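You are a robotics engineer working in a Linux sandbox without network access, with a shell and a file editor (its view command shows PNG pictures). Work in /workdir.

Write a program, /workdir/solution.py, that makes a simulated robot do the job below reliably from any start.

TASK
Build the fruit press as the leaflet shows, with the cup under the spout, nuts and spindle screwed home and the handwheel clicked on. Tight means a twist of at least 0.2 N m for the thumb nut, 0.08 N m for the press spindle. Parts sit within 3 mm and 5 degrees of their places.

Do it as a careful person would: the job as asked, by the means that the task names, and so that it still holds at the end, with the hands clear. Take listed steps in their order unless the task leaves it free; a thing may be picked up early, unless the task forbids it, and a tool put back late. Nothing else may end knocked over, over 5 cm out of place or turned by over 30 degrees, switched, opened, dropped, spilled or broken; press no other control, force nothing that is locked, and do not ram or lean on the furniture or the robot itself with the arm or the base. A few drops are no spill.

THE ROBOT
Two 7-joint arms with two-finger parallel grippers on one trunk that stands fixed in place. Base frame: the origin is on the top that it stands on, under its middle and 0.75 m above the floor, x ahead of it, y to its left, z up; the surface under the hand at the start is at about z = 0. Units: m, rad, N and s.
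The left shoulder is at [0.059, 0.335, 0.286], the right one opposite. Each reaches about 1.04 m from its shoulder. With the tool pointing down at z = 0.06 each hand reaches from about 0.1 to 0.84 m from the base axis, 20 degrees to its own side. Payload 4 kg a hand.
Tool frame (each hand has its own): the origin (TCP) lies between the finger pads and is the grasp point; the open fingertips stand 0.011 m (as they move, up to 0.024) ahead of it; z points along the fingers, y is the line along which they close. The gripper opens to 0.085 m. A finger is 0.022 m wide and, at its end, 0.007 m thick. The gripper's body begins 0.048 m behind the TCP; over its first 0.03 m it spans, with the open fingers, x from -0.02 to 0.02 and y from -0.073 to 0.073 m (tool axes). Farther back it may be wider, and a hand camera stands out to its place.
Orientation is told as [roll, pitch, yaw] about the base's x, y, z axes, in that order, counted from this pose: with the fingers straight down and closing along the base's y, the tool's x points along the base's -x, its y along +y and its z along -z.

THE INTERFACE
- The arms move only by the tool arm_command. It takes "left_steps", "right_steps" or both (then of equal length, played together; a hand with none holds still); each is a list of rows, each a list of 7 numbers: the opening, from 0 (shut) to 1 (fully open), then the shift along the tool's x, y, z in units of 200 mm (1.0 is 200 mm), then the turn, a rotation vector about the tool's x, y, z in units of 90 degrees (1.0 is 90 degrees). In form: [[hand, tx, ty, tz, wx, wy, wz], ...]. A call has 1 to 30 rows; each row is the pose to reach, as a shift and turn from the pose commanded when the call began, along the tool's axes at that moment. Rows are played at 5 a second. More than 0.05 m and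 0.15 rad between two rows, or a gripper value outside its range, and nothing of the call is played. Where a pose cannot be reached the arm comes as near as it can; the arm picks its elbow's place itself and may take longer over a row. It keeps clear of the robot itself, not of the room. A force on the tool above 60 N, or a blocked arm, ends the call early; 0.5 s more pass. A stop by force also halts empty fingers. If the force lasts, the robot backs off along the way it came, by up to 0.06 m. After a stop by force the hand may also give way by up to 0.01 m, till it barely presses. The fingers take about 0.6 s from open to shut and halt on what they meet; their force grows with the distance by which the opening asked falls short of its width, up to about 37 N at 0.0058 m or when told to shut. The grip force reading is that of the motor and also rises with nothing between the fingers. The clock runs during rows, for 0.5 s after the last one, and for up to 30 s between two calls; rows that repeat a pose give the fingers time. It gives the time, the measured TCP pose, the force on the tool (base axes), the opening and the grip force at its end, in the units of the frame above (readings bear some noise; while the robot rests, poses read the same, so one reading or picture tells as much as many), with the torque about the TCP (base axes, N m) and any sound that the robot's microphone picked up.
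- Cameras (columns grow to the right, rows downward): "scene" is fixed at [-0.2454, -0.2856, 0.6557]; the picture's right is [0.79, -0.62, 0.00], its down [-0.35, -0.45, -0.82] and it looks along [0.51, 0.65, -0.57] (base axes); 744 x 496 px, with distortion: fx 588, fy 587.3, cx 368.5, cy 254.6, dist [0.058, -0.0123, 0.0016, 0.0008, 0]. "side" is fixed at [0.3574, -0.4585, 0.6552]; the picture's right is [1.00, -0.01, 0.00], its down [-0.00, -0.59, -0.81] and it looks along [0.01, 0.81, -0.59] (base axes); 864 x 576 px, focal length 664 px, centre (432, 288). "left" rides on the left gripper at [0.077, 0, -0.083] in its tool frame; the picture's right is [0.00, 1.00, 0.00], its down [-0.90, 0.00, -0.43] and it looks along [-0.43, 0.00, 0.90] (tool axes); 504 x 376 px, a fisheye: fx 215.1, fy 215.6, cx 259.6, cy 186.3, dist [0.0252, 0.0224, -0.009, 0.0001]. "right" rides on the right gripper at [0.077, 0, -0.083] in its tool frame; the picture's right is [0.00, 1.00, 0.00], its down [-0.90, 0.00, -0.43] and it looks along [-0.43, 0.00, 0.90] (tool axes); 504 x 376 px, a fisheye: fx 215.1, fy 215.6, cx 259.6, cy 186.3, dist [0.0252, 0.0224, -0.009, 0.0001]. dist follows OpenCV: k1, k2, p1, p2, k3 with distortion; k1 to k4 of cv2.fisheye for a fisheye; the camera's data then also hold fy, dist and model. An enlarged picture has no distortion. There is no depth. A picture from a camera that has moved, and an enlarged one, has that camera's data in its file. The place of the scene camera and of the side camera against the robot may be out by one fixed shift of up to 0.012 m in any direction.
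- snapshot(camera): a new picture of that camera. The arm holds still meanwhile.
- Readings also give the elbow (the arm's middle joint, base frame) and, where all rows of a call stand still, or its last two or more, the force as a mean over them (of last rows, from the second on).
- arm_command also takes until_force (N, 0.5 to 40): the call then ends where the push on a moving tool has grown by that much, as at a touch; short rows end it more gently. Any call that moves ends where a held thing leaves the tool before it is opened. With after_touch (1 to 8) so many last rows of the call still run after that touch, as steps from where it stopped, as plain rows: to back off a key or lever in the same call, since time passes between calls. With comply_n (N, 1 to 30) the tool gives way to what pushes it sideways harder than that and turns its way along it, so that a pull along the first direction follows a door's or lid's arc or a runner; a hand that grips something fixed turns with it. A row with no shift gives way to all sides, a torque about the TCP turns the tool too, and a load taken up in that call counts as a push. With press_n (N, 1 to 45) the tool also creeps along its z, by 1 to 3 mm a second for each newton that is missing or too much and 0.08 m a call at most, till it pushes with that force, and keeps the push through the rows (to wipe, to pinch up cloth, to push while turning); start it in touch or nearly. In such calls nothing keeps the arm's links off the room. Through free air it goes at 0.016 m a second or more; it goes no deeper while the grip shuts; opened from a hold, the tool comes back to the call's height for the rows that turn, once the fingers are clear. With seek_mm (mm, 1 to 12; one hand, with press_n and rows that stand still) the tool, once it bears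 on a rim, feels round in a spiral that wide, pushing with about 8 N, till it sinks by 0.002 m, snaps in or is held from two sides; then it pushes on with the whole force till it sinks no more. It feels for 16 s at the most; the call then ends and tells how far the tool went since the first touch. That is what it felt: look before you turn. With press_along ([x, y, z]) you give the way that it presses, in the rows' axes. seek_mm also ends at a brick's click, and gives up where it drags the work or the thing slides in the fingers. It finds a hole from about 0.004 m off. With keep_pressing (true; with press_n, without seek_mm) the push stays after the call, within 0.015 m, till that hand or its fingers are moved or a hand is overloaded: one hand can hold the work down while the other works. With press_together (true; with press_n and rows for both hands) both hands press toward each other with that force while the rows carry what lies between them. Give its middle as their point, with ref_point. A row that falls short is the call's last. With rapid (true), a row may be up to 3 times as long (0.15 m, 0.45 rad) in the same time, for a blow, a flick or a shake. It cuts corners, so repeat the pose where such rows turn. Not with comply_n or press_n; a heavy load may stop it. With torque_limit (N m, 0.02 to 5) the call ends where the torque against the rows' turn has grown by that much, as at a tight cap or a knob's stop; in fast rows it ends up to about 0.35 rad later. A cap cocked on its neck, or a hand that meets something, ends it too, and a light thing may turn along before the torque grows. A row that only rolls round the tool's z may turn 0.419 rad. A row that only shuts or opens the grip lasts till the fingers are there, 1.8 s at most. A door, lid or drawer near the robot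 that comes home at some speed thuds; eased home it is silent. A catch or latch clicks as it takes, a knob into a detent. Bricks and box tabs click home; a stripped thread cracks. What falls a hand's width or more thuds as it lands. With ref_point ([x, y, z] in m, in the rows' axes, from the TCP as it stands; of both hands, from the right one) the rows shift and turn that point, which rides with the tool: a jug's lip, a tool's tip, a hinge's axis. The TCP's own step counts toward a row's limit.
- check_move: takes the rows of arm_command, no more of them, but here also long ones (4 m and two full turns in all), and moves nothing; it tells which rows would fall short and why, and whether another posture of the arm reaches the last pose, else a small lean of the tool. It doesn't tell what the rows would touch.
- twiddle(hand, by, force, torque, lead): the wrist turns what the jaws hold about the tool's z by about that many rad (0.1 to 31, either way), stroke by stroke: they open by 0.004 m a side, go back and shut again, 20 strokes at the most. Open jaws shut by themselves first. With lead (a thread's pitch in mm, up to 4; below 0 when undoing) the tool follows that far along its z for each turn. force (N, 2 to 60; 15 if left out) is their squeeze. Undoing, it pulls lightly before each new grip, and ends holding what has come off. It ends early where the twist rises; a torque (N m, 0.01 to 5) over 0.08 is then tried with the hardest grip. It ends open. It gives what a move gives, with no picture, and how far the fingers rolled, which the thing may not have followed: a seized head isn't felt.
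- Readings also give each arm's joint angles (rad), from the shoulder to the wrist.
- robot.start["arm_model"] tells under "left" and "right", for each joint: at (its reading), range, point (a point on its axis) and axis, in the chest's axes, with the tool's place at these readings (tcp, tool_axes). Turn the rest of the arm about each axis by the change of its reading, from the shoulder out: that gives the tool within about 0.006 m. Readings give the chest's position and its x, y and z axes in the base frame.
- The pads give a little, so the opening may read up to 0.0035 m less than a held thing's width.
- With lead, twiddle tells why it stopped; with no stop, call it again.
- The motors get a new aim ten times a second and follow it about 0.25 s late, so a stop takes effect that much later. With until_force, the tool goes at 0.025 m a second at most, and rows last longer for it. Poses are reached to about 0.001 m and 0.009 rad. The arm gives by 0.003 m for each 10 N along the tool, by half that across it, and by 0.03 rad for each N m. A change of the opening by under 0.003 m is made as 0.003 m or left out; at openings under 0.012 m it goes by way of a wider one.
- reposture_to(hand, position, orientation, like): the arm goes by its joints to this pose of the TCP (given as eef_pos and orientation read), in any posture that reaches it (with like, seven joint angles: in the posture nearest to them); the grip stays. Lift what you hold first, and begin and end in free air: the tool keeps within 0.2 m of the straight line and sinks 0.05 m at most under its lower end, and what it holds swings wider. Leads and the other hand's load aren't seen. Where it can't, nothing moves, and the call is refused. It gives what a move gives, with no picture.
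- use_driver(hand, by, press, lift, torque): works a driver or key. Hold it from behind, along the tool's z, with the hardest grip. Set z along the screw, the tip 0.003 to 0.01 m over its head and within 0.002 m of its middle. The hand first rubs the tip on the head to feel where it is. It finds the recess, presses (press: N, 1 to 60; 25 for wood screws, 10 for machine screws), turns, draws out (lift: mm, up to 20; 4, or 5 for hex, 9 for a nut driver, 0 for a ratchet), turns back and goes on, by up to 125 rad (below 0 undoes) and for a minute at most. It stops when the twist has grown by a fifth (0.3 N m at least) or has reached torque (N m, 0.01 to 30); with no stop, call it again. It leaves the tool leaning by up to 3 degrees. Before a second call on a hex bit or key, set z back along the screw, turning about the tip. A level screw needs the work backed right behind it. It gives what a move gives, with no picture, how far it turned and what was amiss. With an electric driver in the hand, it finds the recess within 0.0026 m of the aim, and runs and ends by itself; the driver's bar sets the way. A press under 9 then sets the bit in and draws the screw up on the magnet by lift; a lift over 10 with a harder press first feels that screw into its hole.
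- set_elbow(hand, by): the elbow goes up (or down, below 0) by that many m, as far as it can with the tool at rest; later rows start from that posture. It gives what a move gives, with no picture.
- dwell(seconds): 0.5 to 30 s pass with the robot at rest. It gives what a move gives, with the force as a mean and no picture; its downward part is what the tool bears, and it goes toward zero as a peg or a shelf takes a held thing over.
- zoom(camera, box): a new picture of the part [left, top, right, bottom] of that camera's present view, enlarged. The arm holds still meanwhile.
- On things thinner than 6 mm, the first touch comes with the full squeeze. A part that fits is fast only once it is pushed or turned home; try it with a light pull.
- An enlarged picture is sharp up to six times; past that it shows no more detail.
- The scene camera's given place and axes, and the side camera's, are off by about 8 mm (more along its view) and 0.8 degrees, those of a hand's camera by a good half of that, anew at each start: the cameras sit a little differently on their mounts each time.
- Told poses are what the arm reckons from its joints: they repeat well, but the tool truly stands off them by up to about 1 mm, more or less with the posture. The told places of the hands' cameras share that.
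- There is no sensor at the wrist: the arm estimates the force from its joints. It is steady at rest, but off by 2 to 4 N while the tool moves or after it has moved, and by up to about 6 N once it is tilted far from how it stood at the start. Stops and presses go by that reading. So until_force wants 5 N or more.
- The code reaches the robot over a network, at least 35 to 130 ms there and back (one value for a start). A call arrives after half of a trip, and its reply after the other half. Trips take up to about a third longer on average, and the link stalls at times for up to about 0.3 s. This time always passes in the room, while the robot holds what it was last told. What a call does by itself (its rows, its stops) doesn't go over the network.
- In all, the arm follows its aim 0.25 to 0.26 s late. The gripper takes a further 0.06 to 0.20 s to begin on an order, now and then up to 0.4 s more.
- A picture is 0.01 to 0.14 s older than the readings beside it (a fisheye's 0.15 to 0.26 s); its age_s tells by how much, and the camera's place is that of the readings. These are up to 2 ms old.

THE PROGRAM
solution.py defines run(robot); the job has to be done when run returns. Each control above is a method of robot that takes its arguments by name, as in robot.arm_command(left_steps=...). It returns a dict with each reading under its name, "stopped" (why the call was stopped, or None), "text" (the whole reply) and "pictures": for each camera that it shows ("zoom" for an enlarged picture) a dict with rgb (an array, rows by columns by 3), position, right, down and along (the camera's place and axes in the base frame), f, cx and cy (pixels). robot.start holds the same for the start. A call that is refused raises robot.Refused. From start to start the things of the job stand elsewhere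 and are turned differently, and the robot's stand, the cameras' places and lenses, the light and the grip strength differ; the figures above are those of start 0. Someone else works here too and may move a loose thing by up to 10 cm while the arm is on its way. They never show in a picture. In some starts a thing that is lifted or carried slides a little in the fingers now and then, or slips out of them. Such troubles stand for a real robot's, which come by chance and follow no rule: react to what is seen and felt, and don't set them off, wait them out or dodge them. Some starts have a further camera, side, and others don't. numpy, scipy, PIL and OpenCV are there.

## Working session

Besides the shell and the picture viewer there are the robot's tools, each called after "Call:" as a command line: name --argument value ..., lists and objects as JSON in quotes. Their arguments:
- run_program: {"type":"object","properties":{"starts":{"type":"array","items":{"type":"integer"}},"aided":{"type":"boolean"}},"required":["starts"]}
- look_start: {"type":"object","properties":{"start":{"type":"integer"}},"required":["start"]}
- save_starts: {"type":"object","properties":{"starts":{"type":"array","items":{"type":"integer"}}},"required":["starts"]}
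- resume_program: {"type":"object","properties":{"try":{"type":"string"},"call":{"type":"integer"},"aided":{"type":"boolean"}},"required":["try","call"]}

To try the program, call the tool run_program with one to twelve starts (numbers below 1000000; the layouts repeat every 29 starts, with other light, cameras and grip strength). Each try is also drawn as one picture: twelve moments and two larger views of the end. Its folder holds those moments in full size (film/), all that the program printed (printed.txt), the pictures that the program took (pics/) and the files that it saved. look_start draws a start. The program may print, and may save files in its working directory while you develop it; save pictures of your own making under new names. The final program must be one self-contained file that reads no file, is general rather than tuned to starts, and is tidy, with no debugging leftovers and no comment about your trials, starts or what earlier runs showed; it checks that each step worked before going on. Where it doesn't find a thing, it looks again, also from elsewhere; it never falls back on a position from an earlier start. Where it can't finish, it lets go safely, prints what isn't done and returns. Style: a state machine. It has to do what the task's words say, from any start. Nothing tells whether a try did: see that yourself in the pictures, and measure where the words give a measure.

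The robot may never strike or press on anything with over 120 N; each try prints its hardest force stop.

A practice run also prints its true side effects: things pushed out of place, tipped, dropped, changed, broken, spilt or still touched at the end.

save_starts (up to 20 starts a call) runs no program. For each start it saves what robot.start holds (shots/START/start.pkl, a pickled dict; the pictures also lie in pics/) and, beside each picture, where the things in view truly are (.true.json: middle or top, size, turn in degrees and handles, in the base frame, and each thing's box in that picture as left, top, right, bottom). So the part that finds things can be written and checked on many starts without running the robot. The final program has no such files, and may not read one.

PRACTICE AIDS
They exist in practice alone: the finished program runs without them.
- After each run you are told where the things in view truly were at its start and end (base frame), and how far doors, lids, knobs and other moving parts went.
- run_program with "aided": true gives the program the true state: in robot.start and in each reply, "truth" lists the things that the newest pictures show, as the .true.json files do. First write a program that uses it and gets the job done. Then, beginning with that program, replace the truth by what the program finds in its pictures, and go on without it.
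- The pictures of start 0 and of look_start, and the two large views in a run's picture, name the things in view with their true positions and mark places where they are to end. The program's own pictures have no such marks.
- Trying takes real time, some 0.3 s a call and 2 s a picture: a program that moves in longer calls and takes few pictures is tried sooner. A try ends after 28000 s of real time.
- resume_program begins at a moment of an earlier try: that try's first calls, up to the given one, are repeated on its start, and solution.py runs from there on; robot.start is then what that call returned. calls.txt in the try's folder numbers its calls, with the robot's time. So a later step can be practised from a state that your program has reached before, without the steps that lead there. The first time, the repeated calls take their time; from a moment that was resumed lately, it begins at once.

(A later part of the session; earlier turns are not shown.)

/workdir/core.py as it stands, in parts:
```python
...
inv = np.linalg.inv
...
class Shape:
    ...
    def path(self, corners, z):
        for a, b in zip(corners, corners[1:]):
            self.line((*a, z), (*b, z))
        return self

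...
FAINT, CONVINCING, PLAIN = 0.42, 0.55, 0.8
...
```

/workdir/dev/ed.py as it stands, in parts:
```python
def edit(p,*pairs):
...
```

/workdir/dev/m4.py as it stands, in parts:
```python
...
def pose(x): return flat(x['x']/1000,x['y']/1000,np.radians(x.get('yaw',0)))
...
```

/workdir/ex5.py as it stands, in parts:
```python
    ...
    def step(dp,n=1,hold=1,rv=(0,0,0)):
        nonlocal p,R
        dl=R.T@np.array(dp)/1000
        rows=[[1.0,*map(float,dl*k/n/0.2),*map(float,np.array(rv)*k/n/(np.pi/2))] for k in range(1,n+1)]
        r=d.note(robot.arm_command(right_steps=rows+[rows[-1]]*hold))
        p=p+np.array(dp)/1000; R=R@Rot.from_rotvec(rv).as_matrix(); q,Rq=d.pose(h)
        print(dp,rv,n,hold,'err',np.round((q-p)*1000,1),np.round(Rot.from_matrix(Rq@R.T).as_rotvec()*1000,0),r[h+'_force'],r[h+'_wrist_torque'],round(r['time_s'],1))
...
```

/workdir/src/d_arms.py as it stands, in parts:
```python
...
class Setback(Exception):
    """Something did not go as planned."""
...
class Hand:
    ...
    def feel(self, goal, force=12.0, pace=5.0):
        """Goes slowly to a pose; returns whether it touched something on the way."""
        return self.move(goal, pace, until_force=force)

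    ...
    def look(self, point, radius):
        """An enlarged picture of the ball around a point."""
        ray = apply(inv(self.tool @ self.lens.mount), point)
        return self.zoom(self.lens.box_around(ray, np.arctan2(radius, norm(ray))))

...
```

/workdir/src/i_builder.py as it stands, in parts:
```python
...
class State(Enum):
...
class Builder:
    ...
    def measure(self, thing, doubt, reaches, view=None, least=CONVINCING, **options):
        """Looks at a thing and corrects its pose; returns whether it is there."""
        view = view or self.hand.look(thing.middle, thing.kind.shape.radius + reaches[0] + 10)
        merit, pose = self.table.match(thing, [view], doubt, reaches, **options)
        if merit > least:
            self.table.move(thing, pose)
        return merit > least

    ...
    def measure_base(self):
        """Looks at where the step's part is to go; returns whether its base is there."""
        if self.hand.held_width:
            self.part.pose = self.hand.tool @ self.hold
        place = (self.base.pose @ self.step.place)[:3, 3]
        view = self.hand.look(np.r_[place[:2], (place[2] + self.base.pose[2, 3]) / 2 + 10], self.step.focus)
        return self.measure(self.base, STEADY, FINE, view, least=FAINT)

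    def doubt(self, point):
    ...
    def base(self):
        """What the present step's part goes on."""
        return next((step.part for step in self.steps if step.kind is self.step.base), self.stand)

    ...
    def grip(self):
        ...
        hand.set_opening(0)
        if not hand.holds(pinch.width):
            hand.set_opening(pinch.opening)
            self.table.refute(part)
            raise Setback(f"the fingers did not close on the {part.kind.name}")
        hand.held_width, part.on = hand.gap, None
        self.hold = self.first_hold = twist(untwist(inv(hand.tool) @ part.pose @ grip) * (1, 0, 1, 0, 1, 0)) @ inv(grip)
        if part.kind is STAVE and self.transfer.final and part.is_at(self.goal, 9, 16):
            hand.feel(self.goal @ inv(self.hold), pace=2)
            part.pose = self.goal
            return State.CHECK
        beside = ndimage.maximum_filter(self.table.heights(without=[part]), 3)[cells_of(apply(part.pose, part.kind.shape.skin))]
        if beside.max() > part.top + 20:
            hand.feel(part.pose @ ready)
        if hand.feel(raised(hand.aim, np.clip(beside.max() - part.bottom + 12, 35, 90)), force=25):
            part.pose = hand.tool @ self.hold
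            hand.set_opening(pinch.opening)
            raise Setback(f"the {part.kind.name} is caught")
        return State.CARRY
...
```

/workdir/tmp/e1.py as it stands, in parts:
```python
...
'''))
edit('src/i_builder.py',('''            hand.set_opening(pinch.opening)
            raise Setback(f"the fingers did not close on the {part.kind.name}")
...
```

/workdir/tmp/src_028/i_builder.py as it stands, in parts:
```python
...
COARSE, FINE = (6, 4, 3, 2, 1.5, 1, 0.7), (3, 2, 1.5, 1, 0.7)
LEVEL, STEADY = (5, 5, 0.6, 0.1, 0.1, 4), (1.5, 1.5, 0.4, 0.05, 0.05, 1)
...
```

```bash
cd /workdir; cat src/g_search.py
```

```text
# --------------------------------------------------------------------------------------- search

COARSE, FINE = (6, 4, 3, 2, 1.5, 1, 0.7), (3, 2, 1.5, 1, 0.7)
ANYHOW, ON_TABLE, LOOSE = (6, 6, 6, 10, 10, 10), (8, 8, 0.5, 0.1, 0.1, 6), (3, 3, 2, 3, 3, 3)
LEVEL, STEADY, SEATED = (5, 5, 0.5, 0.1, 0.1, 4), (1.5, 1.5, 0.1, 0.03, 0.03, 1), (3, 3, 0.8, 3, 3, 3)
IN_HAND = (1.5, 1.5, 0.5, 0.8, 0.8, 2.5)
FAINT, CONVINCING, PLAIN = 0.42, 0.55, 0.8


def grid(middle, radius, step):
    """Points on a level disc."""
    ticks = np.arange(-radius, radius + step / 2, step)
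    offsets = np.stack(np.meshgrid(ticks, ticks, 0.0), -1).reshape(-1, 3)
    return middle + offsets[norm(offsets, axis=1) <= radius]


def tint_around(shape, views, places, known=()):
    """The share of a shape's tint in the pictures about each place; where known bodies explain it, it counts less."""
    total, count = np.zeros((2, len(places)))
    for view in views:
        pixels = view.project(places)
        shown = view.inside(pixels, 0)
        if shown.any():
            size = int(min(1.2 * shape.radius * view.scale_at(places[shown].mean(0)), 400)) + 1
            columns, rows = np.int32(pixels[shown]).T
            total[shown] += cv2.blur(view.tinted(*shape.tints) * (1 - 0.7 * view.silhouette(known)), (size, size))[rows, columns]
            count[shown] += 1
    return total / np.maximum(count, 1)


def tint_share(shape, pose, views, others):
    """How much of what the views show of a shape has its tint."""
    points, tinted = apply(pose, shape.inner), []
    for view in views:
        shown = points[view.shows(points) & ~hidden(points, view.eye, [view.gripper, *others])]
        tinted.extend(view.tinted(*shape.tints)[tuple(np.int32(view.project(shown)).T[::-1])])
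    return (sum(tinted) + 1.5) / (len(tinted) + 3)


def judge(kind, pose, views, doubt, reaches, others, plane=np.eye(4)):
    """Fits a thing to the views; returns how well they show it by its edges and its tint, and its pose.

    Grey things mirror other tints. An underside has few edges, and so has to fit better.
    """
    shape = kind.shape
    views = [view for view in views if view.shows(apply(pose, shape.inner)).sum() > 10]
    if not views:
        return 0.0, pose
    pose, share = fit(shape, pose, views, doubt, reaches, others, plane)
    tinted = tint_share(shape, pose, views, others) / (0.5 if "grey" in shape.tints else 0.75)
    return share * np.sqrt(min(tinted, 1)) - 0.06 * (pose[2, 2] < -0.5 and not kind.reversible), pose


def exposure(shape, pose, views, others):
    """How much of a shape the views have in sight."""
    points = apply(pose, shape.edges[::3, :3])
    return np.any([view.shows(points) & ~hidden(points, view.eye, [view.gripper, *others]) for view in views], 0).mean()


def crowding(shape, pose, views, others):
    """How much of what the views show right round a shape is neither the table nor a known thing."""
    strange = []
    for view in views:
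        if view.shows(apply(pose, shape.centre)):
            gaps = cv2.distanceTransform(np.uint8(~view.silhouette([(shape, pose)])), cv2.DIST_L2, 3) / view.scale_at(pose[:3, 3])
            strange.extend(~view.tinted("wood", "oak")[(abs(gaps - 7) < 3) & ~view.silhouette([view.gripper, *others])])
    return sum(strange) / max(len(strange), 1)


def likely_poses(shape, views, places, attitudes, slack, apart, most=6):
    """The few places and attitudes, no two alike, at which the views best show a shape's edges."""
    if not len(places):
        return []
    attitudes, shortlist, found = np.array(attitudes), [], []
    for k, support in enumerate(edge_support(shape, views, places, attitudes @ shift(*-shape.centre), slack)):
        shortlist += [(support[at], k, at) for at in np.argsort(-support)[:20 + 2000 // len(attitudes)] if support[at] > 0.4]
    for _, k, at in sorted(shortlist, reverse=True):
        if all(norm(places[at] - place) > apart or (attitudes[k] * attitude).sum() < 2 + 2 * np.cos(np.radians(25)) for place, attitude in found):
            found.append((places[at], attitudes[k]))
            if len(found) == most:
                break
    return [shift(*place) @ attitude @ shift(*-shape.centre) for place, attitude in found]


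def poses_near(kind, pose, views, plane, spread):
    """Likely poses of a thing that has shifted by up to the spread and turned a little within a plane."""
    axes, shape = frame(axes=plane[:3, :3]), kind.shape
    spins = kind.symmetry == ROUND and abs(pose[:3, 2] @ plane[:3, 2]) > 0.99
    angles = [0] if spins else np.linspace(-24, 24, 2 * int(shape.radius / 6) + 3)
    attitudes = [axes @ turn("z", angle) @ axes.T @ frame(axes=pose[:3, :3]) for angle in angles]
    step = 1 + spread / 42
    return likely_poses(shape, views, apply(pose, shape.centre) + apply(axes, grid(0, spread, step)), attitudes, 0.9 * step, 2.7 * step)


def slack_for(shape):
    """How coarsely (mm) the table may be searched for a shape."""
    return float(np.clip(shape.radius / 18, 2.2, 9))


def on_map(view, image, z):
    """A picture, as it falls on the map's cells at a height; 0 outside it."""
    lens = np.array([[view.focal, 0, view.middle[0]], [0, view.focal, view.middle[1]], [0, 0, 1]])
    cells = np.array([[0, MAP_CELL, MAP_ORIGIN[0]], [MAP_CELL, 0, MAP_ORIGIN[1]], [0, 0, z], [0, 0, 1]])
    return cv2.warpPerspective(np.uint8(image), lens @ inv(view.camera)[:3] @ cells, MAP_SIZE[::-1], flags=cv2.INTER_NEAREST | cv2.WARP_INVERSE_MAP)


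class Table:
    """What is known of the table: the things on it, its walls, and the heights of whatever else stands there."""

    ROBOT_ROWS, TALLEST = int((140 - MAP_ORIGIN[0]) / MAP_CELL), 160

    def __init__(self):
        self.things, self.lost, self.refuted = [], [], []
        self.corner, self.wood = np.zeros(2), np.zeros(MAP_SIZE, int)
        self.clutter = np.full(MAP_SIZE, 260, np.float32)
        self.clutter[:self.ROBOT_ROWS] = 0

    def all(self, kind):
        return [thing for thing in self.things if thing.kind is kind]

    def around(self, thing, pose):
        """The other bodies that are near a thing, if it stands at a pose with all that it carries."""
        change, middle = pose @ inv(thing.pose), apply(pose, thing.kind.shape.centre)
        others = [Thing(other.kind, change @ other.pose) if other.rides_on(thing) else other for other in self.things if other is not thing]
        near = [other.body for other in others if norm((other.middle - middle)[:2]) < other.kind.shape.radius + thing.kind.shape.radius + 60]
        return [*near, (CLAMP, shift()), (COLUMNS, shift())]

    def move(self, thing, pose):
        change = pose @ inv(thing.pose)
        for other in self.things:
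            if other is thing or other.rides_on(thing):
                other.pose = change @ other.pose

    def put(self, thing, pose, on=None):
        self.lost.remove(thing)
        self.things.append(thing)
        thing.pose, thing.on = pose, on

    def lose(self, thing):
        self.things.remove(thing)
        self.lost.append(thing)
        thing.on = None

    def refute(self, thing):
        self.refuted.append(Thing(thing.kind, thing.pose))

    def heights(self, without=()):
        return np.maximum(self.clutter, height_map([(CLAMP, shift()), *(thing.body for thing in self.things if thing not in without)]))

    def find_walls(self, views):
        """The walls stand where the wood ends, ahead and on the left."""
        self.wood += sum(np.array([0, -1, 1])[on_map(view, 1 + view.tinted("wood"), 0)] for view in views)
        cells = np.argwhere(cv2.morphologyEx(np.uint8(self.wood > 0), cv2.MORPH_OPEN, np.ones((15, 15))))
        if len(cells):
            self.corner = MAP_ORIGIN + MAP_CELL * cells.max(0) - 5

    def find_leaflets(self, views):
        """A leaflet stands where no view shows wood within its footprint, and some show wood before and beside it."""
        bare = functools.reduce(np.maximum, (on_map(view, view.tinted("wood"), 0) for view in views))
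        pattern = np.ones((50, 190), np.float32)
        pattern[10:, 10:-10] = -0.7
        scores = cv2.filter2D(np.float32(bare), -1, pattern / (pattern > 0).sum(), anchor=(95, 10), borderType=cv2.BORDER_CONSTANT)
        scores[cells_of(self.corner - 120)[0]:] = 0
        while scores.max() > 0.55:
            row, column = np.unravel_index(scores.argmax(), MAP_SIZE)
            scores[:, max(column - 170, 0):column + 170] = 0
            self.things.append(Thing(LEAFLET, shift(*MAP_ORIGIN + MAP_CELL * np.array([row - 1, column]))))

    def map_clutter(self, views):
        """Keeps as clutter the space through which no view sees the table or a known thing."""
        beyond, bodies = np.ones(MAP_SIZE, bool), [thing.body for thing in self.things]
        beyond[tuple(slice(cell) for cell in cells_of(self.corner - 10))] = False
        verdicts = []
        for view in views:
            pixels = np.stack(np.meshgrid(*map(np.arange, view.rgb.shape[1::-1])), -1)
            rays = np.dstack([(pixels - view.middle) / view.focal, np.ones(pixels.shape[:2])]) @ view.camera[:3, :3].T
            ground = view.eye - rays * view.eye[2] / rays[..., 2:]
            clear = view.tinted("wood") | beyond[cells_of(ground)] | ndimage.maximum_filter(view.silhouette(bodies), 15)
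            verdicts.append((1 + clear) * ~view.silhouette([view.gripper]))
        self.clutter[:] = 0
        for z in range(10, self.TALLEST + 1, 10):
            taken = functools.reduce(np.maximum, (on_map(view, verdict, z) for view, verdict in zip(views, verdicts))) == 1
            self.clutter[cv2.morphologyEx(np.uint8(taken), cv2.MORPH_OPEN, np.ones((3, 3))) > 0] = z + 10 if z < self.TALLEST else 2 * z
        self.clutter[:self.ROBOT_ROWS] = 0

    def match(self, thing, views, doubt, reaches, plane=np.eye(4), spread=21.0, lookalikes=False, leaning=False):
        """How well the views show a thing at or near its known pose, and where; its lookalikes and a lean may be tried too."""
        def rate(pose, reaches, doubt=doubt):
            return judge(thing.kind, pose, views, doubt, reaches, self.around(thing, pose), plane)

        def better(match, rivals, margin=0.04, toll=0.0):
            """A rival has to be better by a margin, and by a toll for each mm and degree that it is farther off."""
            return max([match, *rivals], key=lambda rival: rival[0] - margin * (rival is not match) - toll * sum(thing.distance_from(rival[1])))

        match = rate(thing.pose, reaches)
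        if match[0] < PLAIN:
            match = better(match, [rate(pose, FINE) for pose in poses_near(thing.kind, thing.pose, views, plane, spread)], toll=0.17 / spread)
        if match[0] < PLAIN and leaning:
            match = better(match, [rate(thing.pose @ turn(axis, lean), COARSE, ANYHOW) for axis in "xy" for lean in (10, -10)], margin=0.15)
        return better(match, [rate(match[1] @ change, COARSE) for change in thing.kind.lookalikes if lookalikes])

    def rate(self, thing, poses, views, doubt, slack):
        """Pairs of merit and pose for some guesses at where a lost thing is."""
        found, reaches = [], [reach for reach in (14, 8, 5, 3, 2) if reach < 2.5 * slack]
        for pose in poses:
            others = self.around(thing, pose)
            merit, pose = judge(thing.kind, pose, views, doubt, reaches, others)
            points = apply(pose, thing.kind.shape.inner)
            buried = np.any([points[:, 2] < -2, *(shape.distances(apply(inv(at), points)) < -2 for shape, at in others)], 0).mean()
            merit *= min(exposure(thing.kind.shape, pose, views, others) / 0.7, 1)
            found.append((merit - buried - 0.35 * crowding(thing.kind.shape, pose, views, others), pose))
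        return found

    def search_table(self, thing, rests, views, middle, radius):
        """Where a thing may lie on the table within a radius."""
        kind, shape, found = thing.kind, thing.kind.shape, []
        slack, taken = slack_for(shape), height_map([other.body for other in self.things])
        for rest in rests:
            lying = kind.resting(rest)
            places = grid(np.r_[middle[:2], apply(lying, shape.centre)[2]], radius, 1.3 * slack)
            places = places[(taken[cells_of(places)] == 0) & (places[:, :2] < self.corner - 15).all(1)]
            fill = (height_map([(shape, lying)])[cells_of(grid(0, 0.68 * shape.radius, 2))] > 0).mean()
            places = places[tint_around(shape, views, places) > 0.45 * fill]
            period = 360 / kind.symmetry if abs(rest[2, 2]) > 0.99 else 360
            yaws = np.linspace(0, period, int(np.radians(period) * shape.radius / (2.4 * slack)) + 1, endpoint=False)
            poses = likely_poses(shape, views, places, [turn("z", yaw) @ rest for yaw in yaws], slack, 7 * slack)
            found += self.rate(thing, poses, views, ON_TABLE, slack)
        return found

    def search_scans(self, thing, rests, scans):
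        """Where a thing may lie on the table; a match counts by how well the other lookouts bear it out."""
        shape, found = thing.kind.shape, []
        matches = [match for views in scans for match in self.search_table(thing, rests, views, (340, views[0].eye[1]), 420)]
        for merit, pose in sorted(matches, key=itemgetter(0), reverse=True)[:12]:
            others = self.around(thing, pose)
            merits = [self.rate(thing, [pose], views, ON_TABLE, slack_for(shape))[0][0] for views in scans if exposure(shape, pose, views, others) > 0.7]
            found.append(((merit + np.median(merits + [merit / 2] * (len(merits) < 2))) / 2, pose))
        return found

    def search_above(self, thing, views, middle, radius):
        """Where a thing may lie, in any attitude, on or against other things within a radius."""
        kind, shape = thing.kind, thing.kind.shape
        slack = float(np.clip(shape.radius / 12, 2.4, 8))
        places = np.concatenate([grid(np.r_[middle[:2], z], radius, 1.4 * slack) for z in np.arange(4, 230, 1.4 * slack)])
        tops = ndimage.maximum_filter(self.heights(), int(2 * shape.radius / MAP_CELL))[cells_of(places)]
        places = places[(tops > 0) & (places[:, 2] < tops + 0.7 * shape.radius)]
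        attitudes = [attitude for attitude in attitudes_of(np.degrees(2.6 * slack / shape.radius), 360 / kind.symmetry)
                     if attitude[2, 2] > -0.1 or not kind.reversible]
        tints = tint_around(shape, views, places, [other.body for other in self.things if other.kind.shape.tints == shape.tints])
        best = np.argsort(-tints)[:int(1e7 / len(attitudes))]
        places = places[best[tints[best] > 0.1]]
        matches = self.rate(thing, likely_poses(shape, views, places, attitudes, slack, 3 * slack, 20), views, ANYHOW, slack)
        again = [pose @ change for _, pose in sorted(matches, key=itemgetter(0))[-3:] for change in (np.eye(4), *kind.lookalikes)]
        return matches + self.rate(thing, again, views, ANYHOW, 3)

    def trust(self, thing, match):
        """A match counts for less far from both the stand and the thing's last place, and each time that it was refuted."""
        merit, pose = match
        remote = sum(max(min(norm((pose - known.pose)[:2, 3]) for known in (thing, stand)) - 400, 0) for stand in self.all(STAND))
        return merit - remote / 1500 - 0.12 * sum(other.kind is thing.kind and other.is_at(pose, 8, 20) for other in self.refuted)

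    def adopt(self, thing, matches):
        """Gives a lost thing the pose of its best match, if that convinces; returns whether it does."""
        best = max(matches, key=lambda match: self.trust(thing, match), default=None)
        if not best or self.trust(thing, best) < CONVINCING:
            return False
        self.put(thing, best[1])
        blots, count = ndimage.label(self.clutter)
        covered = ndimage.mean(ndimage.maximum_filter(height_map([thing.body]) > 0, 21), blots, range(count + 1))
        self.clutter[(covered > 0.7)[blots]] = 0
        return True

    def find(self, thing, views, middle, radius):
        """Looks for a lost thing in some views of one place."""
        matches = self.search_table(thing, thing.kind.rests, views, middle, radius) + self.rate(thing, [thing.pose], views, LOOSE, 3)
        if all(self.trust(thing, match) < PLAIN for match in matches):
            matches += self.search_above(thing, views, middle, radius)
        return self.adopt(thing, matches)

    def review(self, views, middle):
        """Checks the things in sight about a place, fixtures first and then from the top down.

        A fixture that has moved takes along what it carries. Staves that the hoop binds need no check.
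        """
        near = [thing for thing in self.things if norm((thing.middle - middle)[:2]) < 130 + thing.kind.shape.radius / 2]
        for thing in sorted(near, key=lambda thing: (bool(thing.kind.pinches), -thing.bottom)):
            fixture = not thing.kind.pinches
            bound = thing.kind is STAVE and any(hoop.on and hoop.on is thing.on for hoop in self.all(HOOP))
            in_sight = 0 if bound or thing.kind is LEAFLET else exposure(*thing.body, views, self.around(thing, thing.pose))
            if in_sight < 0.35:
                continue
            match = self.match(thing, views, LEVEL if fixture else LOOSE, COARSE, spread=110 if fixture else 4, leaning=not fixture)
            merit, pose = self.trust(thing, match), match[1]
            askew = merit > PLAIN and norm(apply(inv(thing.pose) @ pose, (0, 0, 2 * thing.kind.shape.centre[2]))[:2]) > 5.5
            if fixture:
                if merit > CONVINCING and not thing.is_at(pose, 2.5, 1.5):
                    self.move(thing, pose)
            elif merit > FAINT and not askew and thing.is_at(pose, 8, max(7, 300 / thing.kind.shape.radius)):
                continue
            elif merit > PLAIN:
                thing.pose, thing.on = pose, None
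            elif in_sight > 0.7 or not thing.on:
                self.refute(thing)
                self.lose(thing)
```

```bash
cd /workdir; cat src/h_plan.py src/f_parts.py
```

```text
# ------------------------------------------------------------------------------------- planning


@dataclass(eq=False)
class Transfer:
    """How one hand takes a part from a source pose to a goal pose; the grip is the tool's pose in the part's frame."""

    cost: float
    side: str
    pinch: Pinch
    grip: np.ndarray
    source: np.ndarray
    goal: np.ndarray
    final: bool = True


class Planner:
    """Chooses hand and grip for a part, with the other arm parked.

    The map errs on the safe side; with daring (mm) the hand may feel its way into that much of it to take the part.
    """

    STEEPEST, BACK_OFF = 64, 30.0
    EASY, DEAREST = 24.0, 60.0

    def __init__(self, table, part, failures=(), daring=0):
        self.table, self.kind, self.source, self.failures, self.daring = table, part.kind, part.pose, failures, daring
        self.space = Space(table.heights(without=[part]), table.corner, dict.fromkeys(SHOULDERS, PARKED))
        self.costs = {}

    def alike(self, pose):
        """The poses that look the same; those of a round part begin with its y axis level."""
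        if self.kind.symmetry == ROUND and abs(pose[2, 2]) < 0.99:
            pose = pose @ turn("z", np.degrees(np.arctan2(pose[2, 1], pose[2, 0])))
        return [pose @ same for same in self.kind.turns]

    def takes(self, pinch, pitch, poses):
        """The poses in which this grip comes from above, with what its lean costs and how deep the fingers may go."""
        found = []
        for pose in poses:
            lean = (pose @ pinch.place @ pointing(0, pitch))[2]
            height = lean[3] - Thing(self.kind, pose).bottom
            if -lean[2] > np.cos(np.radians(self.STEEPEST if height < 100 else 88)) and abs(lean[1]) < 0.6:
                room = height - 11 * abs(lean[0]) - (pinch.opening / 2 + 8) * abs(lean[1]) - 2
                depth = min(pinch.reach, room / -lean[2])
                if depth > -6:
                    found.append((np.arccos(min(-lean[2], 1)) ** 2 * 8 + 12 * abs(lean[1]) + (pinch.reach - depth) / 4, depth, pose))
        return [take for take in found if take[0] < min(cost for cost, _, _ in found) + 1.5]

    def effort(self, side, tool, opening, daring=0):
        """What it costs an arm to bring its hand to a pose from above."""
        key = side, opening, tool.round(1).tobytes()
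        if key not in self.costs:
            skin, cost = hand_skin(opening), 0.0
            for pose, grace in ((tool, daring), (raised(tool @ shift(z=-self.BACK_OFF), 70), 0)):
                found = self.space.around(apply(pose, skin)) + grace > -3 and self.space.reach(side, pose, skin)
                if not found or found[1] + grace < -3:
                    cost = np.inf
                    break
                cost += 0.7 * strain(found[0]) + 0.15 * abs(found[0][6]) + max(10 - found[1] - grace, 0) ** 2 / 8
            self.costs[key] = cost
        return self.costs[key]

    def direct(self, source, goal):
        """The best transfer between two poses, or None."""
        ends, grips, best = (self.alike(source), self.alike(goal)), [], None
        for pinch in self.kind.pinches:
            for pitch in range(-pinch.sweep, pinch.sweep + 1, 12):
                takes = [self.takes(pinch, pitch, poses) for poses in ends]
                depth = min((depth for end in takes for _, depth, _ in end), default=0)
                if all(takes) and self.kind.admits(pinch, pitch, round(depth)):
                    grip = pinch.grip(pitch, depth)
                    sight = (takes[1][0][2] @ grip)[2, :3] @ CAMERA_MOUNT[:3, 3] / norm(CAMERA_MOUNT[:3, 3])
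                    cost = pinch.cost + sum(min(take[0] for take in end) for end in takes) + 8 * max(0.7 - sight, 0)
                    grips.append((cost, pinch, grip, takes))
        for least, pinch, grip, takes in sorted(grips, key=itemgetter(0)):
            for side in SHOULDERS:
                cost, poses = least + 4 * sum(failed.side == side and failed.pinch is pinch for failed in self.failures), []
                for end, daring in zip(takes, (self.daring * (source is self.source), 0)):
                    if cost < (best.cost if best else self.DEAREST):
                        effort, pose = min(((self.effort(side, pose @ grip, pinch.opening, daring), pose) for _, _, pose in end), key=itemgetter(0))
                        cost, poses = cost + effort, [*poses, pose]
                if cost < (best.cost if best else self.DEAREST):
                    best = Transfer(cost, side, pinch, grip, *poses)
        return best

    def best(self, goal):
        """A direct transfer, unless one by way of the table is much easier; without a goal, one to a free spot."""
        if goal is None:
            return self.away()
        direct = self.direct(self.source, goal)
        if direct and direct.cost < self.EASY:
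            return direct
        return min(filter(None, (direct, self.relay(goal))), key=lambda transfer: transfer.cost, default=None)

    def free_spots(self, near, beyond=0):
        """Places on the table with room around them, beyond a distance from a point, near ones first."""
        points = grid(np.r_[near[:2], 0], 450, 15)
        points = points[(points[:, 0] > 170) & (norm(points[:, :2] - near[:2], axis=1) >= beyond)]
        rooms = cv2.distanceTransform(np.uint8(self.space.field[0] > 0), cv2.DIST_L2, 5)[cells_of(points)] * MAP_CELL
        rooms = np.minimum(rooms, (self.table.corner - points[:, :2]).min(1) - 60) - self.kind.shape.radius
        spots = []
        for k in np.argsort(norm(points[:, :2] - near[:2], axis=1) - 5 * rooms.clip(None, 60)):
            if rooms[k] > 12 and all(norm(points[k] - spot) > 90 for spot in spots):
                spots.append(points[k])
        return spots[:8]

    def stops(self, spot):
        """The poses in which the part may rest at a spot."""
        for rest in self.kind.rests:
            level = abs(rest[2, 2]) > 0.99
            for yaw in np.arange(0, 360 / self.kind.symmetry if level else 360, 30 if level else 45):
                yield flat(*spot[:2], yaw) @ self.kind.resting(rest)

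    def aside(self, transfer, hold, near):
        """Where a part that is in the hand can be put down, or None."""
        skin, options = hand_skin(transfer.pinch.opening), []
        for spot in self.free_spots(near):
            for pose in (pose for stop in self.stops(spot) for pose in self.alike(stop)):
                tool = pose @ inv(hold)
                if -tool[2, 2] > np.cos(np.radians(self.STEEPEST + 8)) and apply(tool, skin)[:, 2].min() > 0:
                    options.append((self.effort(transfer.side, tool, transfer.pinch.opening) + 8 * (1 + tool[2, 2]), pose))
            if any(cost < self.EASY for cost, _ in options):
                break
        cost, pose = min(options, key=itemgetter(0), default=(np.inf, None))
        return pose if cost < self.DEAREST else None

    def away(self):
        """A transfer to the nearest other free spot that will do, or None."""
        for spot in self.free_spots(self.source[:3, 3], beyond=120):
            options = [option for option in (self.direct(self.source, stop) for stop in self.stops(spot)) if option]
            if options:
                return replace(min(options, key=lambda option: option.cost), final=False)
        return None

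    def onward(self, stop, spot, goal):
        """What it costs to go on from a stop: to the goal, failing that to a rest nearer to upright than the source."""
        second, nearer = self.direct(stop, goal), self.source[2, 2] + 0.5
        if second or stop[2, 2] > nearer:
            return second.cost if second else self.DEAREST
        return 2 * self.DEAREST if any(self.direct(stop, later) for later in self.stops(spot) if later[2, 2] > nearer) else np.inf

    def relay(self, goal):
        """The first of several transfers by way of the table, or None."""
        options = []
        for spot in self.free_spots((self.source[:3, 3] + goal[:3, 3]) / 2):
            for stop in self.stops(spot):
                onward = self.onward(stop, spot, goal)
                first = onward < np.inf and self.direct(self.source, stop)
                if first:
                    options.append(replace(first, cost=first.cost + onward + 3, final=False))
            if any(option.cost < self.EASY + 6 for option in options):
                break
        return min(options, key=lambda option: option.cost, default=None)


# ---------------------------------------------------------------------------------------- parts


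@dataclass(eq=False)
class Pinch:
    """Where the pads meet a part: they close along the y axis of the place, and their tips pass it by up to reach.

    They come down its z axis, or pitched from it by up to the sweep.
    """

    place: np.ndarray
    width: float
    play: float
    reach: float
    cost: float = 0.0
    sweep: int = 144

    @property
    def opening(self):
        return min(self.width + 2 * self.play, FULL_OPENING)

    def grip(self, pitch, depth):
        """The tool's pose in the part's frame."""
        return self.place @ pointing(0, pitch) @ shift(z=depth - fingertip(self.width))


@dataclass(eq=False)
class Kind:
    """A sort of thing: its shape, how often it repeats itself round its z axis, how it can lie and be held."""

    name: str
    shape: Shape
    symmetry: int
    rests: list
    pinches: list = field(default_factory=list)
    reversible: bool = False
    lookalikes: list = field(default_factory=list)

    def turns(self):
        """The changes of pose that leave it as it is."""
        ends = [np.eye(4), shift(z=2 * self.shape.centre[2]) @ OVERTURNED][:1 + self.reversible]
        return [end @ turn("z", 360 * k / self.symmetry) for end in ends for k in range(self.symmetry)]

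    @functools.lru_cache(maxsize=None)
    def admits(self, pinch, pitch, depth):
        """Whether the open hand is clear of it in a grip."""
        return self.shape.distances(apply(pinch.grip(pitch, depth), hand_skin(pinch.opening))).min() > -0.5

    def resting(self, rest):
        """The pose on the table with the middle over the origin."""
        pose = rest @ shift(*-self.shape.centre)
        return raised(pose, -apply(pose, self.shape.vertices)[:, 2].min())


ROUND = 24
UPRIGHT, ON_FACE, ON_SIDE, OVERTURNED = np.eye(4), turn("x", 90), turn("y", 90), turn("y", 180)
SPOUT_UP = turn("y", -60)  # Let go like this, the pan settles upright.
STAND = Kind("stand", stand_shape(), 1, [UPRIGHT], lookalikes=[turn("z", 180)])
LEAFLET = Kind("leaflet", leaflet_shape(), 1, [UPRIGHT])
RACK = Kind("rack", rack_shape(False), 2, [UPRIGHT])
FULL_RACK = Kind("rack", rack_shape(True), 2, [UPRIGHT])
HOLDER = Kind("holder", holder_shape(), ROUND, [UPRIGHT])
CUP = Kind("cup", cup_shape(), ROUND, [UPRIGHT, ON_SIDE, OVERTURNED], [Pinch(shift(z=21), 42, 9, 7)],
           lookalikes=[shift(z=38.6) @ OVERTURNED])
PAN = Kind("pan", pan_shape(), 1, [UPRIGHT, OVERTURNED, SPOUT_UP],
           [*(Pinch(turn("z", azimuth) @ flat(60.6, 0, yaw, 18), 3.5, 2, 6.5) for azimuth in (180, 120, -120, 60, -60) for yaw in (90, -90)),
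            *(Pinch(flat(77, 0, yaw, 7) @ OVERTURNED, 23.6, 6, 6, cost=6) for yaw in (0, 180))],
           lookalikes=[turn("z", azimuth) for azimuth in range(60, 360, 60)])
STAVE = Kind("stave", stave_shape(), 2, [UPRIGHT, ON_FACE, ON_SIDE],
             [Pinch(shift(z=60), 8, 7, 8), Pinch(flat(0, 0, 90, 60), 36, 6, 8, cost=3), Pinch(flat(0, 0, 90, 40), 36, 5, 6, cost=8),
              Pinch(shift(z=35) @ ON_FACE, 70, 5, 6, cost=10)],
             reversible=True)
HOOP = Kind("hoop", hoop_shape(), 6, [UPRIGHT, OVERTURNED, ON_FACE],
            [*(Pinch(turn("z", 30) @ flat(42.5, 0, yaw, 13), 12, 5, 4.5, sweep=84) for yaw in (90, -90)),
             *(Pinch(turn("z", 30) @ flat(46.75, 0, yaw) @ OVERTURNED, 3.5, 5, 6, cost=6, sweep=72) for yaw in (90, -90))],
            lookalikes=[shift(z=16) @ OVERTURNED])
PLUNGER = Kind("plunger", plunger_shape(), ROUND, [UPRIGHT, turn("y", 111)], [Pinch(shift(z=68), 18, 8, 7)])
YOKE = Kind("yoke", yoke_shape(), 2, [UPRIGHT, OVERTURNED, ON_FACE, ON_SIDE],
            [*(Pinch(shift(x, 0, 10), 30, 8, 7, cost=abs(x) / 6) for x in (0, 35, -35)),
             *(Pinch(shift(x, 0, 8) @ ON_FACE, 16, 8, 7, cost=6) for x in (30, -30))])
NUT = Kind("nut", nut_shape(), ROUND, [UPRIGHT, OVERTURNED, ON_SIDE], [Pinch(shift(z=10.5), 27.6, 8, 7.5)],
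           lookalikes=[shift(z=16) @ OVERTURNED])
SPINDLE = Kind("spindle", spindle_shape(), ROUND, [ON_SIDE],
               [Pinch(shift(z=33.5), 28, 8, 5.5), *(Pinch(shift(z=27) @ turn("x", roll), 54, 6, 6, cost=8) for roll in (90, -90))],
               lookalikes=[shift(z=67) @ OVERTURNED])
WHEEL = Kind("handwheel", wheel_shape(), ROUND, [UPRIGHT, OVERTURNED, ON_SIDE], [Pinch(shift(z=9), 55, 9, 6)],
             lookalikes=[shift(z=18) @ OVERTURNED])


@dataclass(eq=False)
class Thing:
    """A thing on the table, or in its place on another one."""

    kind: Kind
    pose: np.ndarray
    on: "Thing" = None

    @property
    def body(self):
        return self.kind.shape, self.pose

    @property
    def middle(self):
        return apply(self.pose, self.kind.shape.centre)

    @property
    def bottom(self):
        return apply(self.pose, self.kind.shape.vertices)[:, 2].min()

    @property
    def top(self):
        return apply(self.pose, self.kind.shape.vertices)[:, 2].max()

    def rides_on(self, other):
        return self.on is not None and (self.on is other or self.on.rides_on(other))

    def distance_from(self, pose):
        """How far (mm and degrees) it is from a pose, or from the nearest one that looks the same."""
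        shifted = norm(self.middle - apply(pose, self.kind.shape.centre))
        if self.kind.symmetry == ROUND:
            return shifted, min(angle_between((self.pose @ same)[:3, 2], pose[:3, 2]) for same in self.kind.turns[::ROUND])
        return shifted, np.degrees(min(norm(untwist(inv(pose) @ self.pose @ same)[3:]) for same in self.kind.turns))

    def is_at(self, pose, millimetres, degrees):
        return bool(np.less(self.distance_from(pose), (millimetres, degrees)).all())

    def sits_at(self, pose, perch=0.0):
        """Whether it stands in a place or up to its perch above it; heights are seen less well than the rest."""
        height = self.middle[2] - apply(pose, self.kind.shape.centre)[2]
        return -6 < height < perch + 4.5 and self.is_at(raised(pose, height), 2.8, 4.5)


@dataclass(eq=False)
class Step:
    """One step of the leaflet: a part's place on a base thing, and how it gets there.

    The part is let down from the hover height, after a look at the base within the focus radius. One
    that has to be screwed or pressed home first comes to rest by its perch above the place. One whose
    grip would get in the way is let go by its drop above it.
    """

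    name: str
    kind: Kind
    base: Kind
    place: np.ndarray
    hover: float
    focus: float
    perch: float = 0.0
    lead: float = 0.0
    torque: float = 0.0
    drop: float = 0.0
    part: Thing = None
    done: bool = False
    attempts: int = 0
    daring: int = 0
    failures: list = field(default_factory=list)


def leaflet_steps():
    """The staves by the posts come first, while they can be held by their edges."""
    slots = [turn("z", azimuth) @ flat(STAVE_RADIUS, 0, 90, 4) for azimuth in (90, -90, 150, -150, 30, -30)]
    return [
        Step("cup", CUP, STAND, shift(SEAT_X, 0, 14), 10, 70),
        Step("pan", PAN, STAND, shift(z=PLATFORM), 14, 100),
        *(Step(f"stave {number}", STAVE, PAN, slot, 22, 55) for number, slot in enumerate(slots, 1)),
        Step("hoop", HOOP, PAN, shift(z=61), 19, 85, drop=5.5),
        Step("plunger", PLUNGER, HOOP, shift(z=-45), 68, 75),
        Step("yoke", YOKE, STAND, flat(0, 0, 90, POST_TOP), 42, 130),
        *(Step(f"thumb nut {number}", NUT, YOKE, shift(x, 0, 16), 28, 70, 8.4, 1.25, 0.3) for number, x in ((1, POST_Y), (2, -POST_Y))),
        Step("spindle", SPINDLE, YOKE, shift(z=-5.5), 36, 70, 12.2, 3.0, 0.15),
        Step("handwheel", WHEEL, YOKE, shift(z=36), 22, 90, 2.8),
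    ]
```

```bash
cd /workdir; rm -rf runs/040*/pics; cp -r src tmp/src_040; cat dev/ed.py; python3 - <<'E'
import sys; sys.path.insert(0,'dev')
from ed import edit
edit('src/f_parts.py',('''    def is_at(self, pose, millimetres, degrees):''','''    def nearest(self, pose):
        """Of the poses that look the same as a given one, that which is turned least from its own."""
        return max((pose @ same for same in self.kind.turns), key=lambda alike: (alike * self.pose)[:3, :3].sum())

    def is_at(self, pose, millimetres, degrees):'''))
edit('src/i_builder.py',('''            hand.feel(self.goal @ inv(self.hold), pace=2)
            part.pose = self.goal
            return State.CHECK''','''            part.pose = part.nearest(self.goal)
            hand.feel(part.pose @ inv(self.hold), pace=2)
            return State.CHECK'''),
('''        place = (self.base.pose @ self.step.place)[:3, 3]
        view = self.hand.look(np.r_[place[:2], (place[2] + self.base.pose[2, 3]) / 2 + 10], self.step.focus)
        return self.measure(self.base, STEADY, FINE, view, least=FAINT)
''','''        base, before = self.base, self.base.pose
        place = (before @ self.step.place)[:3, 3]
        view = self.hand.look(np.r_[place[:2], (place[2] + before[2, 3]) / 2 + 10], self.step.focus)
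        there = self.measure(base, STEADY, FINE, view, least=FAINT)
        if base.on and not base.is_at(before, 6, 7):
            base.on = None
            raise Setback(f"the {base.kind.name} has left its place")
        return there
'''))
E
cat x2.py x3.py; cat src/d_arms.py | sed -n 60,175p
```

```text
def edit(p,*pairs):
    p='/workdir/'+p; s=open(p).read()
    for old,new in pairs:
        if isinstance(old,tuple):
            a=s.index(old[0]); b=s.index(old[1],a) if old[1] else len(s); s=s[:a]+new+s[b:]
        else:
            assert s.count(old)==1,(p,old,s.count(old)); s=s.replace(old,new)
    open(p,'w').write(s)


# ---- development logging (not part of the final program)
import pickle, time, os, sys, traceback, warnings
warnings.filterwarnings('ignore', 'Gimbal')
np.set_printoptions(precision=1, suppress=True, linewidth=220)
LOG = dict(n=0, t=0.0, b=None, calls=0, merits=[])
def say(*a):
    with open('log.txt', 'a') as f: f.write(f"[{LOG['t']:.0f} c{LOG['calls']} cpu{time.process_time():.0f}] " + ' '.join(str(x) for x in a) + '\n')
def show(T): return np.r_[T[:3, 3], np.degrees(Rotation.from_matrix(T[:3, :3]).as_euler('xyz'))]
def diff(A, B):
    d = untwist(inv(A) @ B); return np.r_[d[:3], np.degrees(d[3:])]
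def pack(v): return dict(tool=v.tool, gap=v.gap, focal=v.focal, middle=v.middle, side=v.side, png=cv2.imencode('.jpg', v.rgb, [1, 96, cv2.IMWRITE_JPEG_SAMPLING_FACTOR, cv2.IMWRITE_JPEG_SAMPLING_FACTOR_444])[1])
def draw(v, items, others=(), reach=1):
    im = np.ascontiguousarray(v.rgb[..., ::-1]).copy()
    for shape, pose in items:
        m = Matches(v, shape, pose, reach, [*others, v.gripper]); ok = m.agreeing(pose)
        for u, k in zip(v.project(apply(pose, m.points)), ok): cv2.circle(im, tuple(int(a) for a in np.round(u * 16)), 14, (0, 255, 0) if k else (255, 0, 255), -1, cv2.LINE_AA, 4)
    return im
def snapshot_state(b):
    T = b.table.things
    return dict(things=[(t.kind.name, t.pose) for t in T], on=[T.index(t.on) if t.on in T else None for t in T], lost=[(t.kind.name, t.pose) for t in b.table.lost],
                corner=b.table.corner, err={s: h.lens.error.copy() for s, h in b.hands.items()}, done=[s.done for s in b.steps],
                joints={s: h.joints for s, h in b.hands.items()}, t=LOG['t'], calls=LOG['calls'])
class Spy:
    def __init__(s, robot): s.r = robot; s.start = robot.start; s.Refused = robot.Refused
    def __getattr__(s, name):
        def call(**k):
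            LOG['calls'] += 1
            try: r = getattr(s.r, name)(**k)
            except s.r.Refused as e: say('  REFUSED', name, str(e)[:200], np.round(LOG['b'].hand.joints, 2).tolist(), np.round(k.get('like', 0), 2).tolist()); raise
            LOG['t'] = r.get('time_s', LOG['t'])
            if 'truth' in r and name == 'zoom': LOG['truth'] = r['truth']
            if 'seek_mm' in k: say('  SEEK')
            if r.get('stopped') or r.get('heard'): say('  stop', name, (r.get('stopped') or '')[:110], 'heard', r.get('heard'))
            return r
        return call
_zoom = Hand.zoom
def zoom(s, box):
    v = _zoom(s, box); v.side = s.side; v.n = LOG['n'] = LOG['n'] + 1; LOG['last'] = v
    with open('views.pkl', 'ab') as f: pickle.dump(dict(pack(v), n=v.n, state=snapshot_state(LOG['b']), truth=LOG.pop('truth', None)), f)
    return v
Hand.zoom = zoom
_match = Table.match
def match(s, thing, views, doubt, *a, **k):
    LOG['merits'] = []; r = _match(s, thing, views, doubt, *a, **k); v = views[-1]; m = LOG['merits']
    what = 'many' if len(views) > 1 else 'base' if doubt is STEADY else 'held' if doubt is IN_HAND else 'measure'
    say(f'  v{v.n}', what, thing.kind.name, 'OK' if r[0] > CONVINCING else 'FAIL', '%.2f' % r[0], '(%.2f %.2f of %d)' % (m[0], max(m[1:]), len(m) - 1) if m[1:] else '', 'd', diff(thing.pose, r[1]), '->', show(r[1]))
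    if len(views) == 1: cv2.imwrite(f'v{v.n:03d}.jpg', draw(v, [(thing.kind.shape, r[1])], s.around(thing, r[1])))
    return r
Table.match = match
_judge = judge
def judge(*a, **k):
    r = _judge(*a, **k); LOG['merits'].append(r[0]); return r
_adopt = Table.adopt
def adopt(s, thing, matches):
    r = _adopt(s, thing, matches); m = sorted(matches, key=lambda m: -m[0])
    say('  adopt', r, thing.kind.name, *(('%.2f' % m[0][0], show(m[0][1]), 'next', ['%.2f' % k for k, p in m if norm(p[:3, 3] - m[0][1][:3, 3]) > 15][:2]) if m else ()))
    return r
Table.adopt = adopt
_review = Table.review
def review(s, views, p): say('  views', [v.n for v in views]); return _review(s, views, p)
Table.review = review
def wrap_state(name):
    f = getattr(Builder, name)
    def g(s):
        say(name.upper(), s.step.name if s.step else '', s.hand.side, s.doubts[0] if name == 'review' else '')
        try: r = f(s)
        except Exception as e: say('  EXC', type(e).__name__, e); raise
        if name == 'choose' and r is State.APPROACH:
            t = s.transfer; lean = lambda P: round(np.degrees(np.arccos(min(1, -(P @ t.grip)[2, 2]))))
            say('  plan', s.step.name.replace(' ', '_'), s.part.kind.name, t.side, 'cost %.1f' % t.cost, 'w', t.pinch.width, 'lean', lean(t.source), lean(t.goal), '' if t.final else 'RELAY', show(t.source), show(t.goal))
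        if name == 'calibrate': say('  lens', *[h.lens.error * [1, 1, 1, 1e3, 1e3, 1e3] for h in s.hands.values()], show(s.stand.pose), s.table.corner, np.round(LOG['merits'][-4:], 2).tolist())
        if name in ('take_stock', 'search'): pickle.dump(dict(snapshot_state(s), clutter=s.table.clutter.astype(np.uint16), lens={k: h.lens.data for k, h in s.hands.items()}), open(f'table{LOG["n"]}.pkl', 'wb'))
        return r
    setattr(Builder, name, g)
for _s in State: wrap_state(_s.name.lower())
def run(robot):
    b = LOG['b'] = Builder(Spy(robot))
    try: b.run()
    except Exception: say(traceback.format_exc()); print(traceback.format_exc()[-600:])
    say('END', *[f'\n    {t.kind.name} {show(t.pose)}' for t in b.table.things])

# ---- development: quiet prints, and parts let go on purpose during the swing to practise the recovery
DROP, MOST, DROP_SPAN, DROP_KINDS = 0.25, 3, (0.03, 1.0), 'cup pan stave hoop plunger yoke nut spindle handwheel'
RNG = np.random.default_rng()
_print = print
def print(*a): say('  print', *a); (_print(*a) if 'ot done' in a[0] or 'built' in a[0] or 'Traceback' in a[0] or 'Error' in a[0] else None)
_travel = Builder.travel
def travel(s, joints):
    hand = s.hand
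    if hand.held_width and LOG.setdefault('drops', 0) < MOST and s.part.kind.name in DROP_KINDS and RNG.random() < DROP * (0.4 if s.part.kind is STAVE else 1):
        route = next(s.space().routes(hand.side, hand.joints, joints, s.skin()), None)
        if route:
            LOG['drops'] += 1; s.parked.discard(hand.side)
            if route[0]: hand.move(raised(hand.aim, route[0]), settle=0)
            path = [hand.joints, *route[1]]; lengths = np.r_[0, np.cumsum([norm(forward(hand.side, a)[2][:3, 3] - forward(hand.side, b)[2][:3, 3]) + 1 for a, b in zip(path, path[1:])])]
            share = RNG.uniform(*DROP_SPAN); at = share * lengths[-1]
            for a, b, l0, l1 in zip(path, path[1:], lengths, lengths[1:]):
                if l0 < at:
                    end = a + (b - a) * min((at - l0) / (l1 - l0), 1); pieces = int((abs(end - a) / 0.9).max()) + 1
                    for k in range(1, pieces + 1): hand.swing(a + (end - a) * k / pieces)
            say('  INJECT', s.part.kind.name, '%.2f' % share, show(hand.tool @ s.hold))
            for o in (min(hand.gap + 22, 85), 0): r = s.robot.arm_command(**{f'{hand.side}_steps': [[o / 85, 0, 0, 0, 0, 0, 0]] * 4})
            hand.read(r); raise Slipped('injected')
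    return _travel(s, joints)
Builder.travel = travel
_choose = Builder.choose
def choose(s):
    if s.setbacks > 11 or LOG['t'] > 2900 or time.process_time() > 1100: say('  ABORT'); _print('ABORT'); return State.FINISH
    return _choose(s)
Builder.choose = choose

def swivel_of(side, joints):
    elbow, wrist, _ = forward(side, joints)
    line, upper = wrist - SHOULDERS[side], elbow - SHOULDERS[side]
    aside = np.cross(line, (0, 0, 1))
    return np.degrees(np.arctan2(upper @ aside, upper @ np.cross(aside, line) / norm(line)))


class Setback(Exception):
    """Something did not go as planned."""


class Slipped(Setback):
    """The held part has left the fingers."""


class Hand:
    """One arm with its gripper and camera."""

    def __init__(self, robot, side):
        self.robot, self.side = robot, side
        self.lens = Lens(robot.start["pictures"][side])
        self.read(robot.start)
        self.aim, self.opening = self.tool, min(self.gap, FULL_OPENING)
        self.held_width = None

    def read(self, reply):
        def reading(name):
            return np.array(reply[f"{self.side}_{name}"], float)

        axes = Rotation.from_euler("xyz", reading("orientation")).as_matrix()
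        self.tool = frame(1000 * reading("eef_pos"), axes) @ DOWN
        self.joints, self.gap = reading("joint angles"), 1000 * float(reading("finger_gap"))
        self.reply = reply

    def holds(self, width):
        return max(width - 5, width / 2) < self.gap < width + 5

    def call(self, control, **arguments):
        """Works a control; afterwards the aim is where the tool is. Returns whether a stop that was asked for came."""
        self.read(getattr(self.robot, control)(**arguments))
        self.aim, stopped = self.tool, self.reply["stopped"]
        if self.held_width and (not self.holds(self.held_width) or "left the tool" in (stopped or "")):
            raise Slipped("the part slipped out of the fingers")
        if stopped and not {"until_force", "seek_mm", "torque"} & set(arguments):
            raise Setback(stopped)
        return bool(stopped)

    def play(self, poses, **options):
        """Plays one row for each pose."""
        steps = [untwist(inv(self.aim) @ pose) / np.repeat([200, np.pi / 2], 3) for pose in poses]
        rows = [[self.opening / FULL_OPENING, *map(float, step)] for step in steps]
        stopped = self.call("arm_command", **{f"{self.side}_steps": rows}, **options)
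        if not stopped and "press_n" not in options:
            self.aim = poses[-1]
        return stopped

    def move(self, goal, pace=30.0, settle=2, **options):
        """Goes straight to a pose, by about pace mm a row."""
        start, way = self.aim, untwist(inv(self.aim) @ goal)
        count = int(max(norm(way[:3]) / pace, norm(way[3:]) / 0.13)) + 1
        poses = [start @ twist(way * k / count) for k in range(1, count + 1)] + [goal] * settle
        return any(self.play(poses[first:first + 30], **options) for first in range(0, len(poses), 30))

    def feel(self, goal, force=12.0, pace=5.0):
        """Goes slowly to a pose; returns whether it touched something on the way."""
        return self.move(goal, pace, until_force=force)

    def home_in(self, goal):
        """Goes to a pose near by, and takes up what the joints' friction leaves over."""
        for _ in range(5):
            miss = untwist(inv(self.tool) @ goal)
            if norm(miss[:3]) < 0.35 and norm(miss[3:]) < 0.005:
                break
            if norm(miss[:3]) < 6:
                self.move(self.aim @ twist(miss))
            elif self.feel(self.aim @ twist(miss)):
                raise Setback("the hand touched something on its way")

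    def rise(self, height):
        self.move(raised(self.aim, height), pace=12)

    def set_opening(self, opening):
        self.opening, self.held_width = float(np.clip(opening, 0, FULL_OPENING)), None
        if abs(self.gap - self.opening) > 1.5:
            self.play([self.aim] * 3)

    def swing(self, joints, halvings=2):
        """Goes by the joints to a posture; a way that the robot refuses is cut up, and a short piece is gone straight."""
        tool = forward(self.side, joints)[2]
        angles = Rotation.from_matrix((tool @ DOWN)[:3, :3]).as_euler("xyz")
        try:
            self.call("reposture_to", hand=self.side, position=(tool[:3, 3] / 1000).tolist(), orientation=angles.tolist(), like=joints.tolist())
        except self.robot.Refused:
            if halvings:
                self.swing((self.joints + joints) / 2, halvings - 1)
                self.swing(joints, halvings - 1)
            else:
                self.move(tool)
        self.aim = tool

    def zoom(self, box):
        return View(self.robot.zoom(camera=self.side, box=box)["pictures"]["zoom"], self.lens, self.tool[:3, 3], self.gap)

    def look(self, point, radius):
        """An enlarged picture of the ball around a point."""
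        ray = apply(inv(self.tool @ self.lens.mount), point)
        return self.zoom(self.lens.box_around(ray, np.arctan2(radius, norm(ray))))

    def look_about(self):
        """Six enlarged pictures that cover what lies beyond the fingers."""
        middle = int(self.lens.data["cx"])
        return [self.zoom([middle + left, top, middle + left + 120, top + 120]) for left in (-170, -60, 50) for top in (0, 110)]
```

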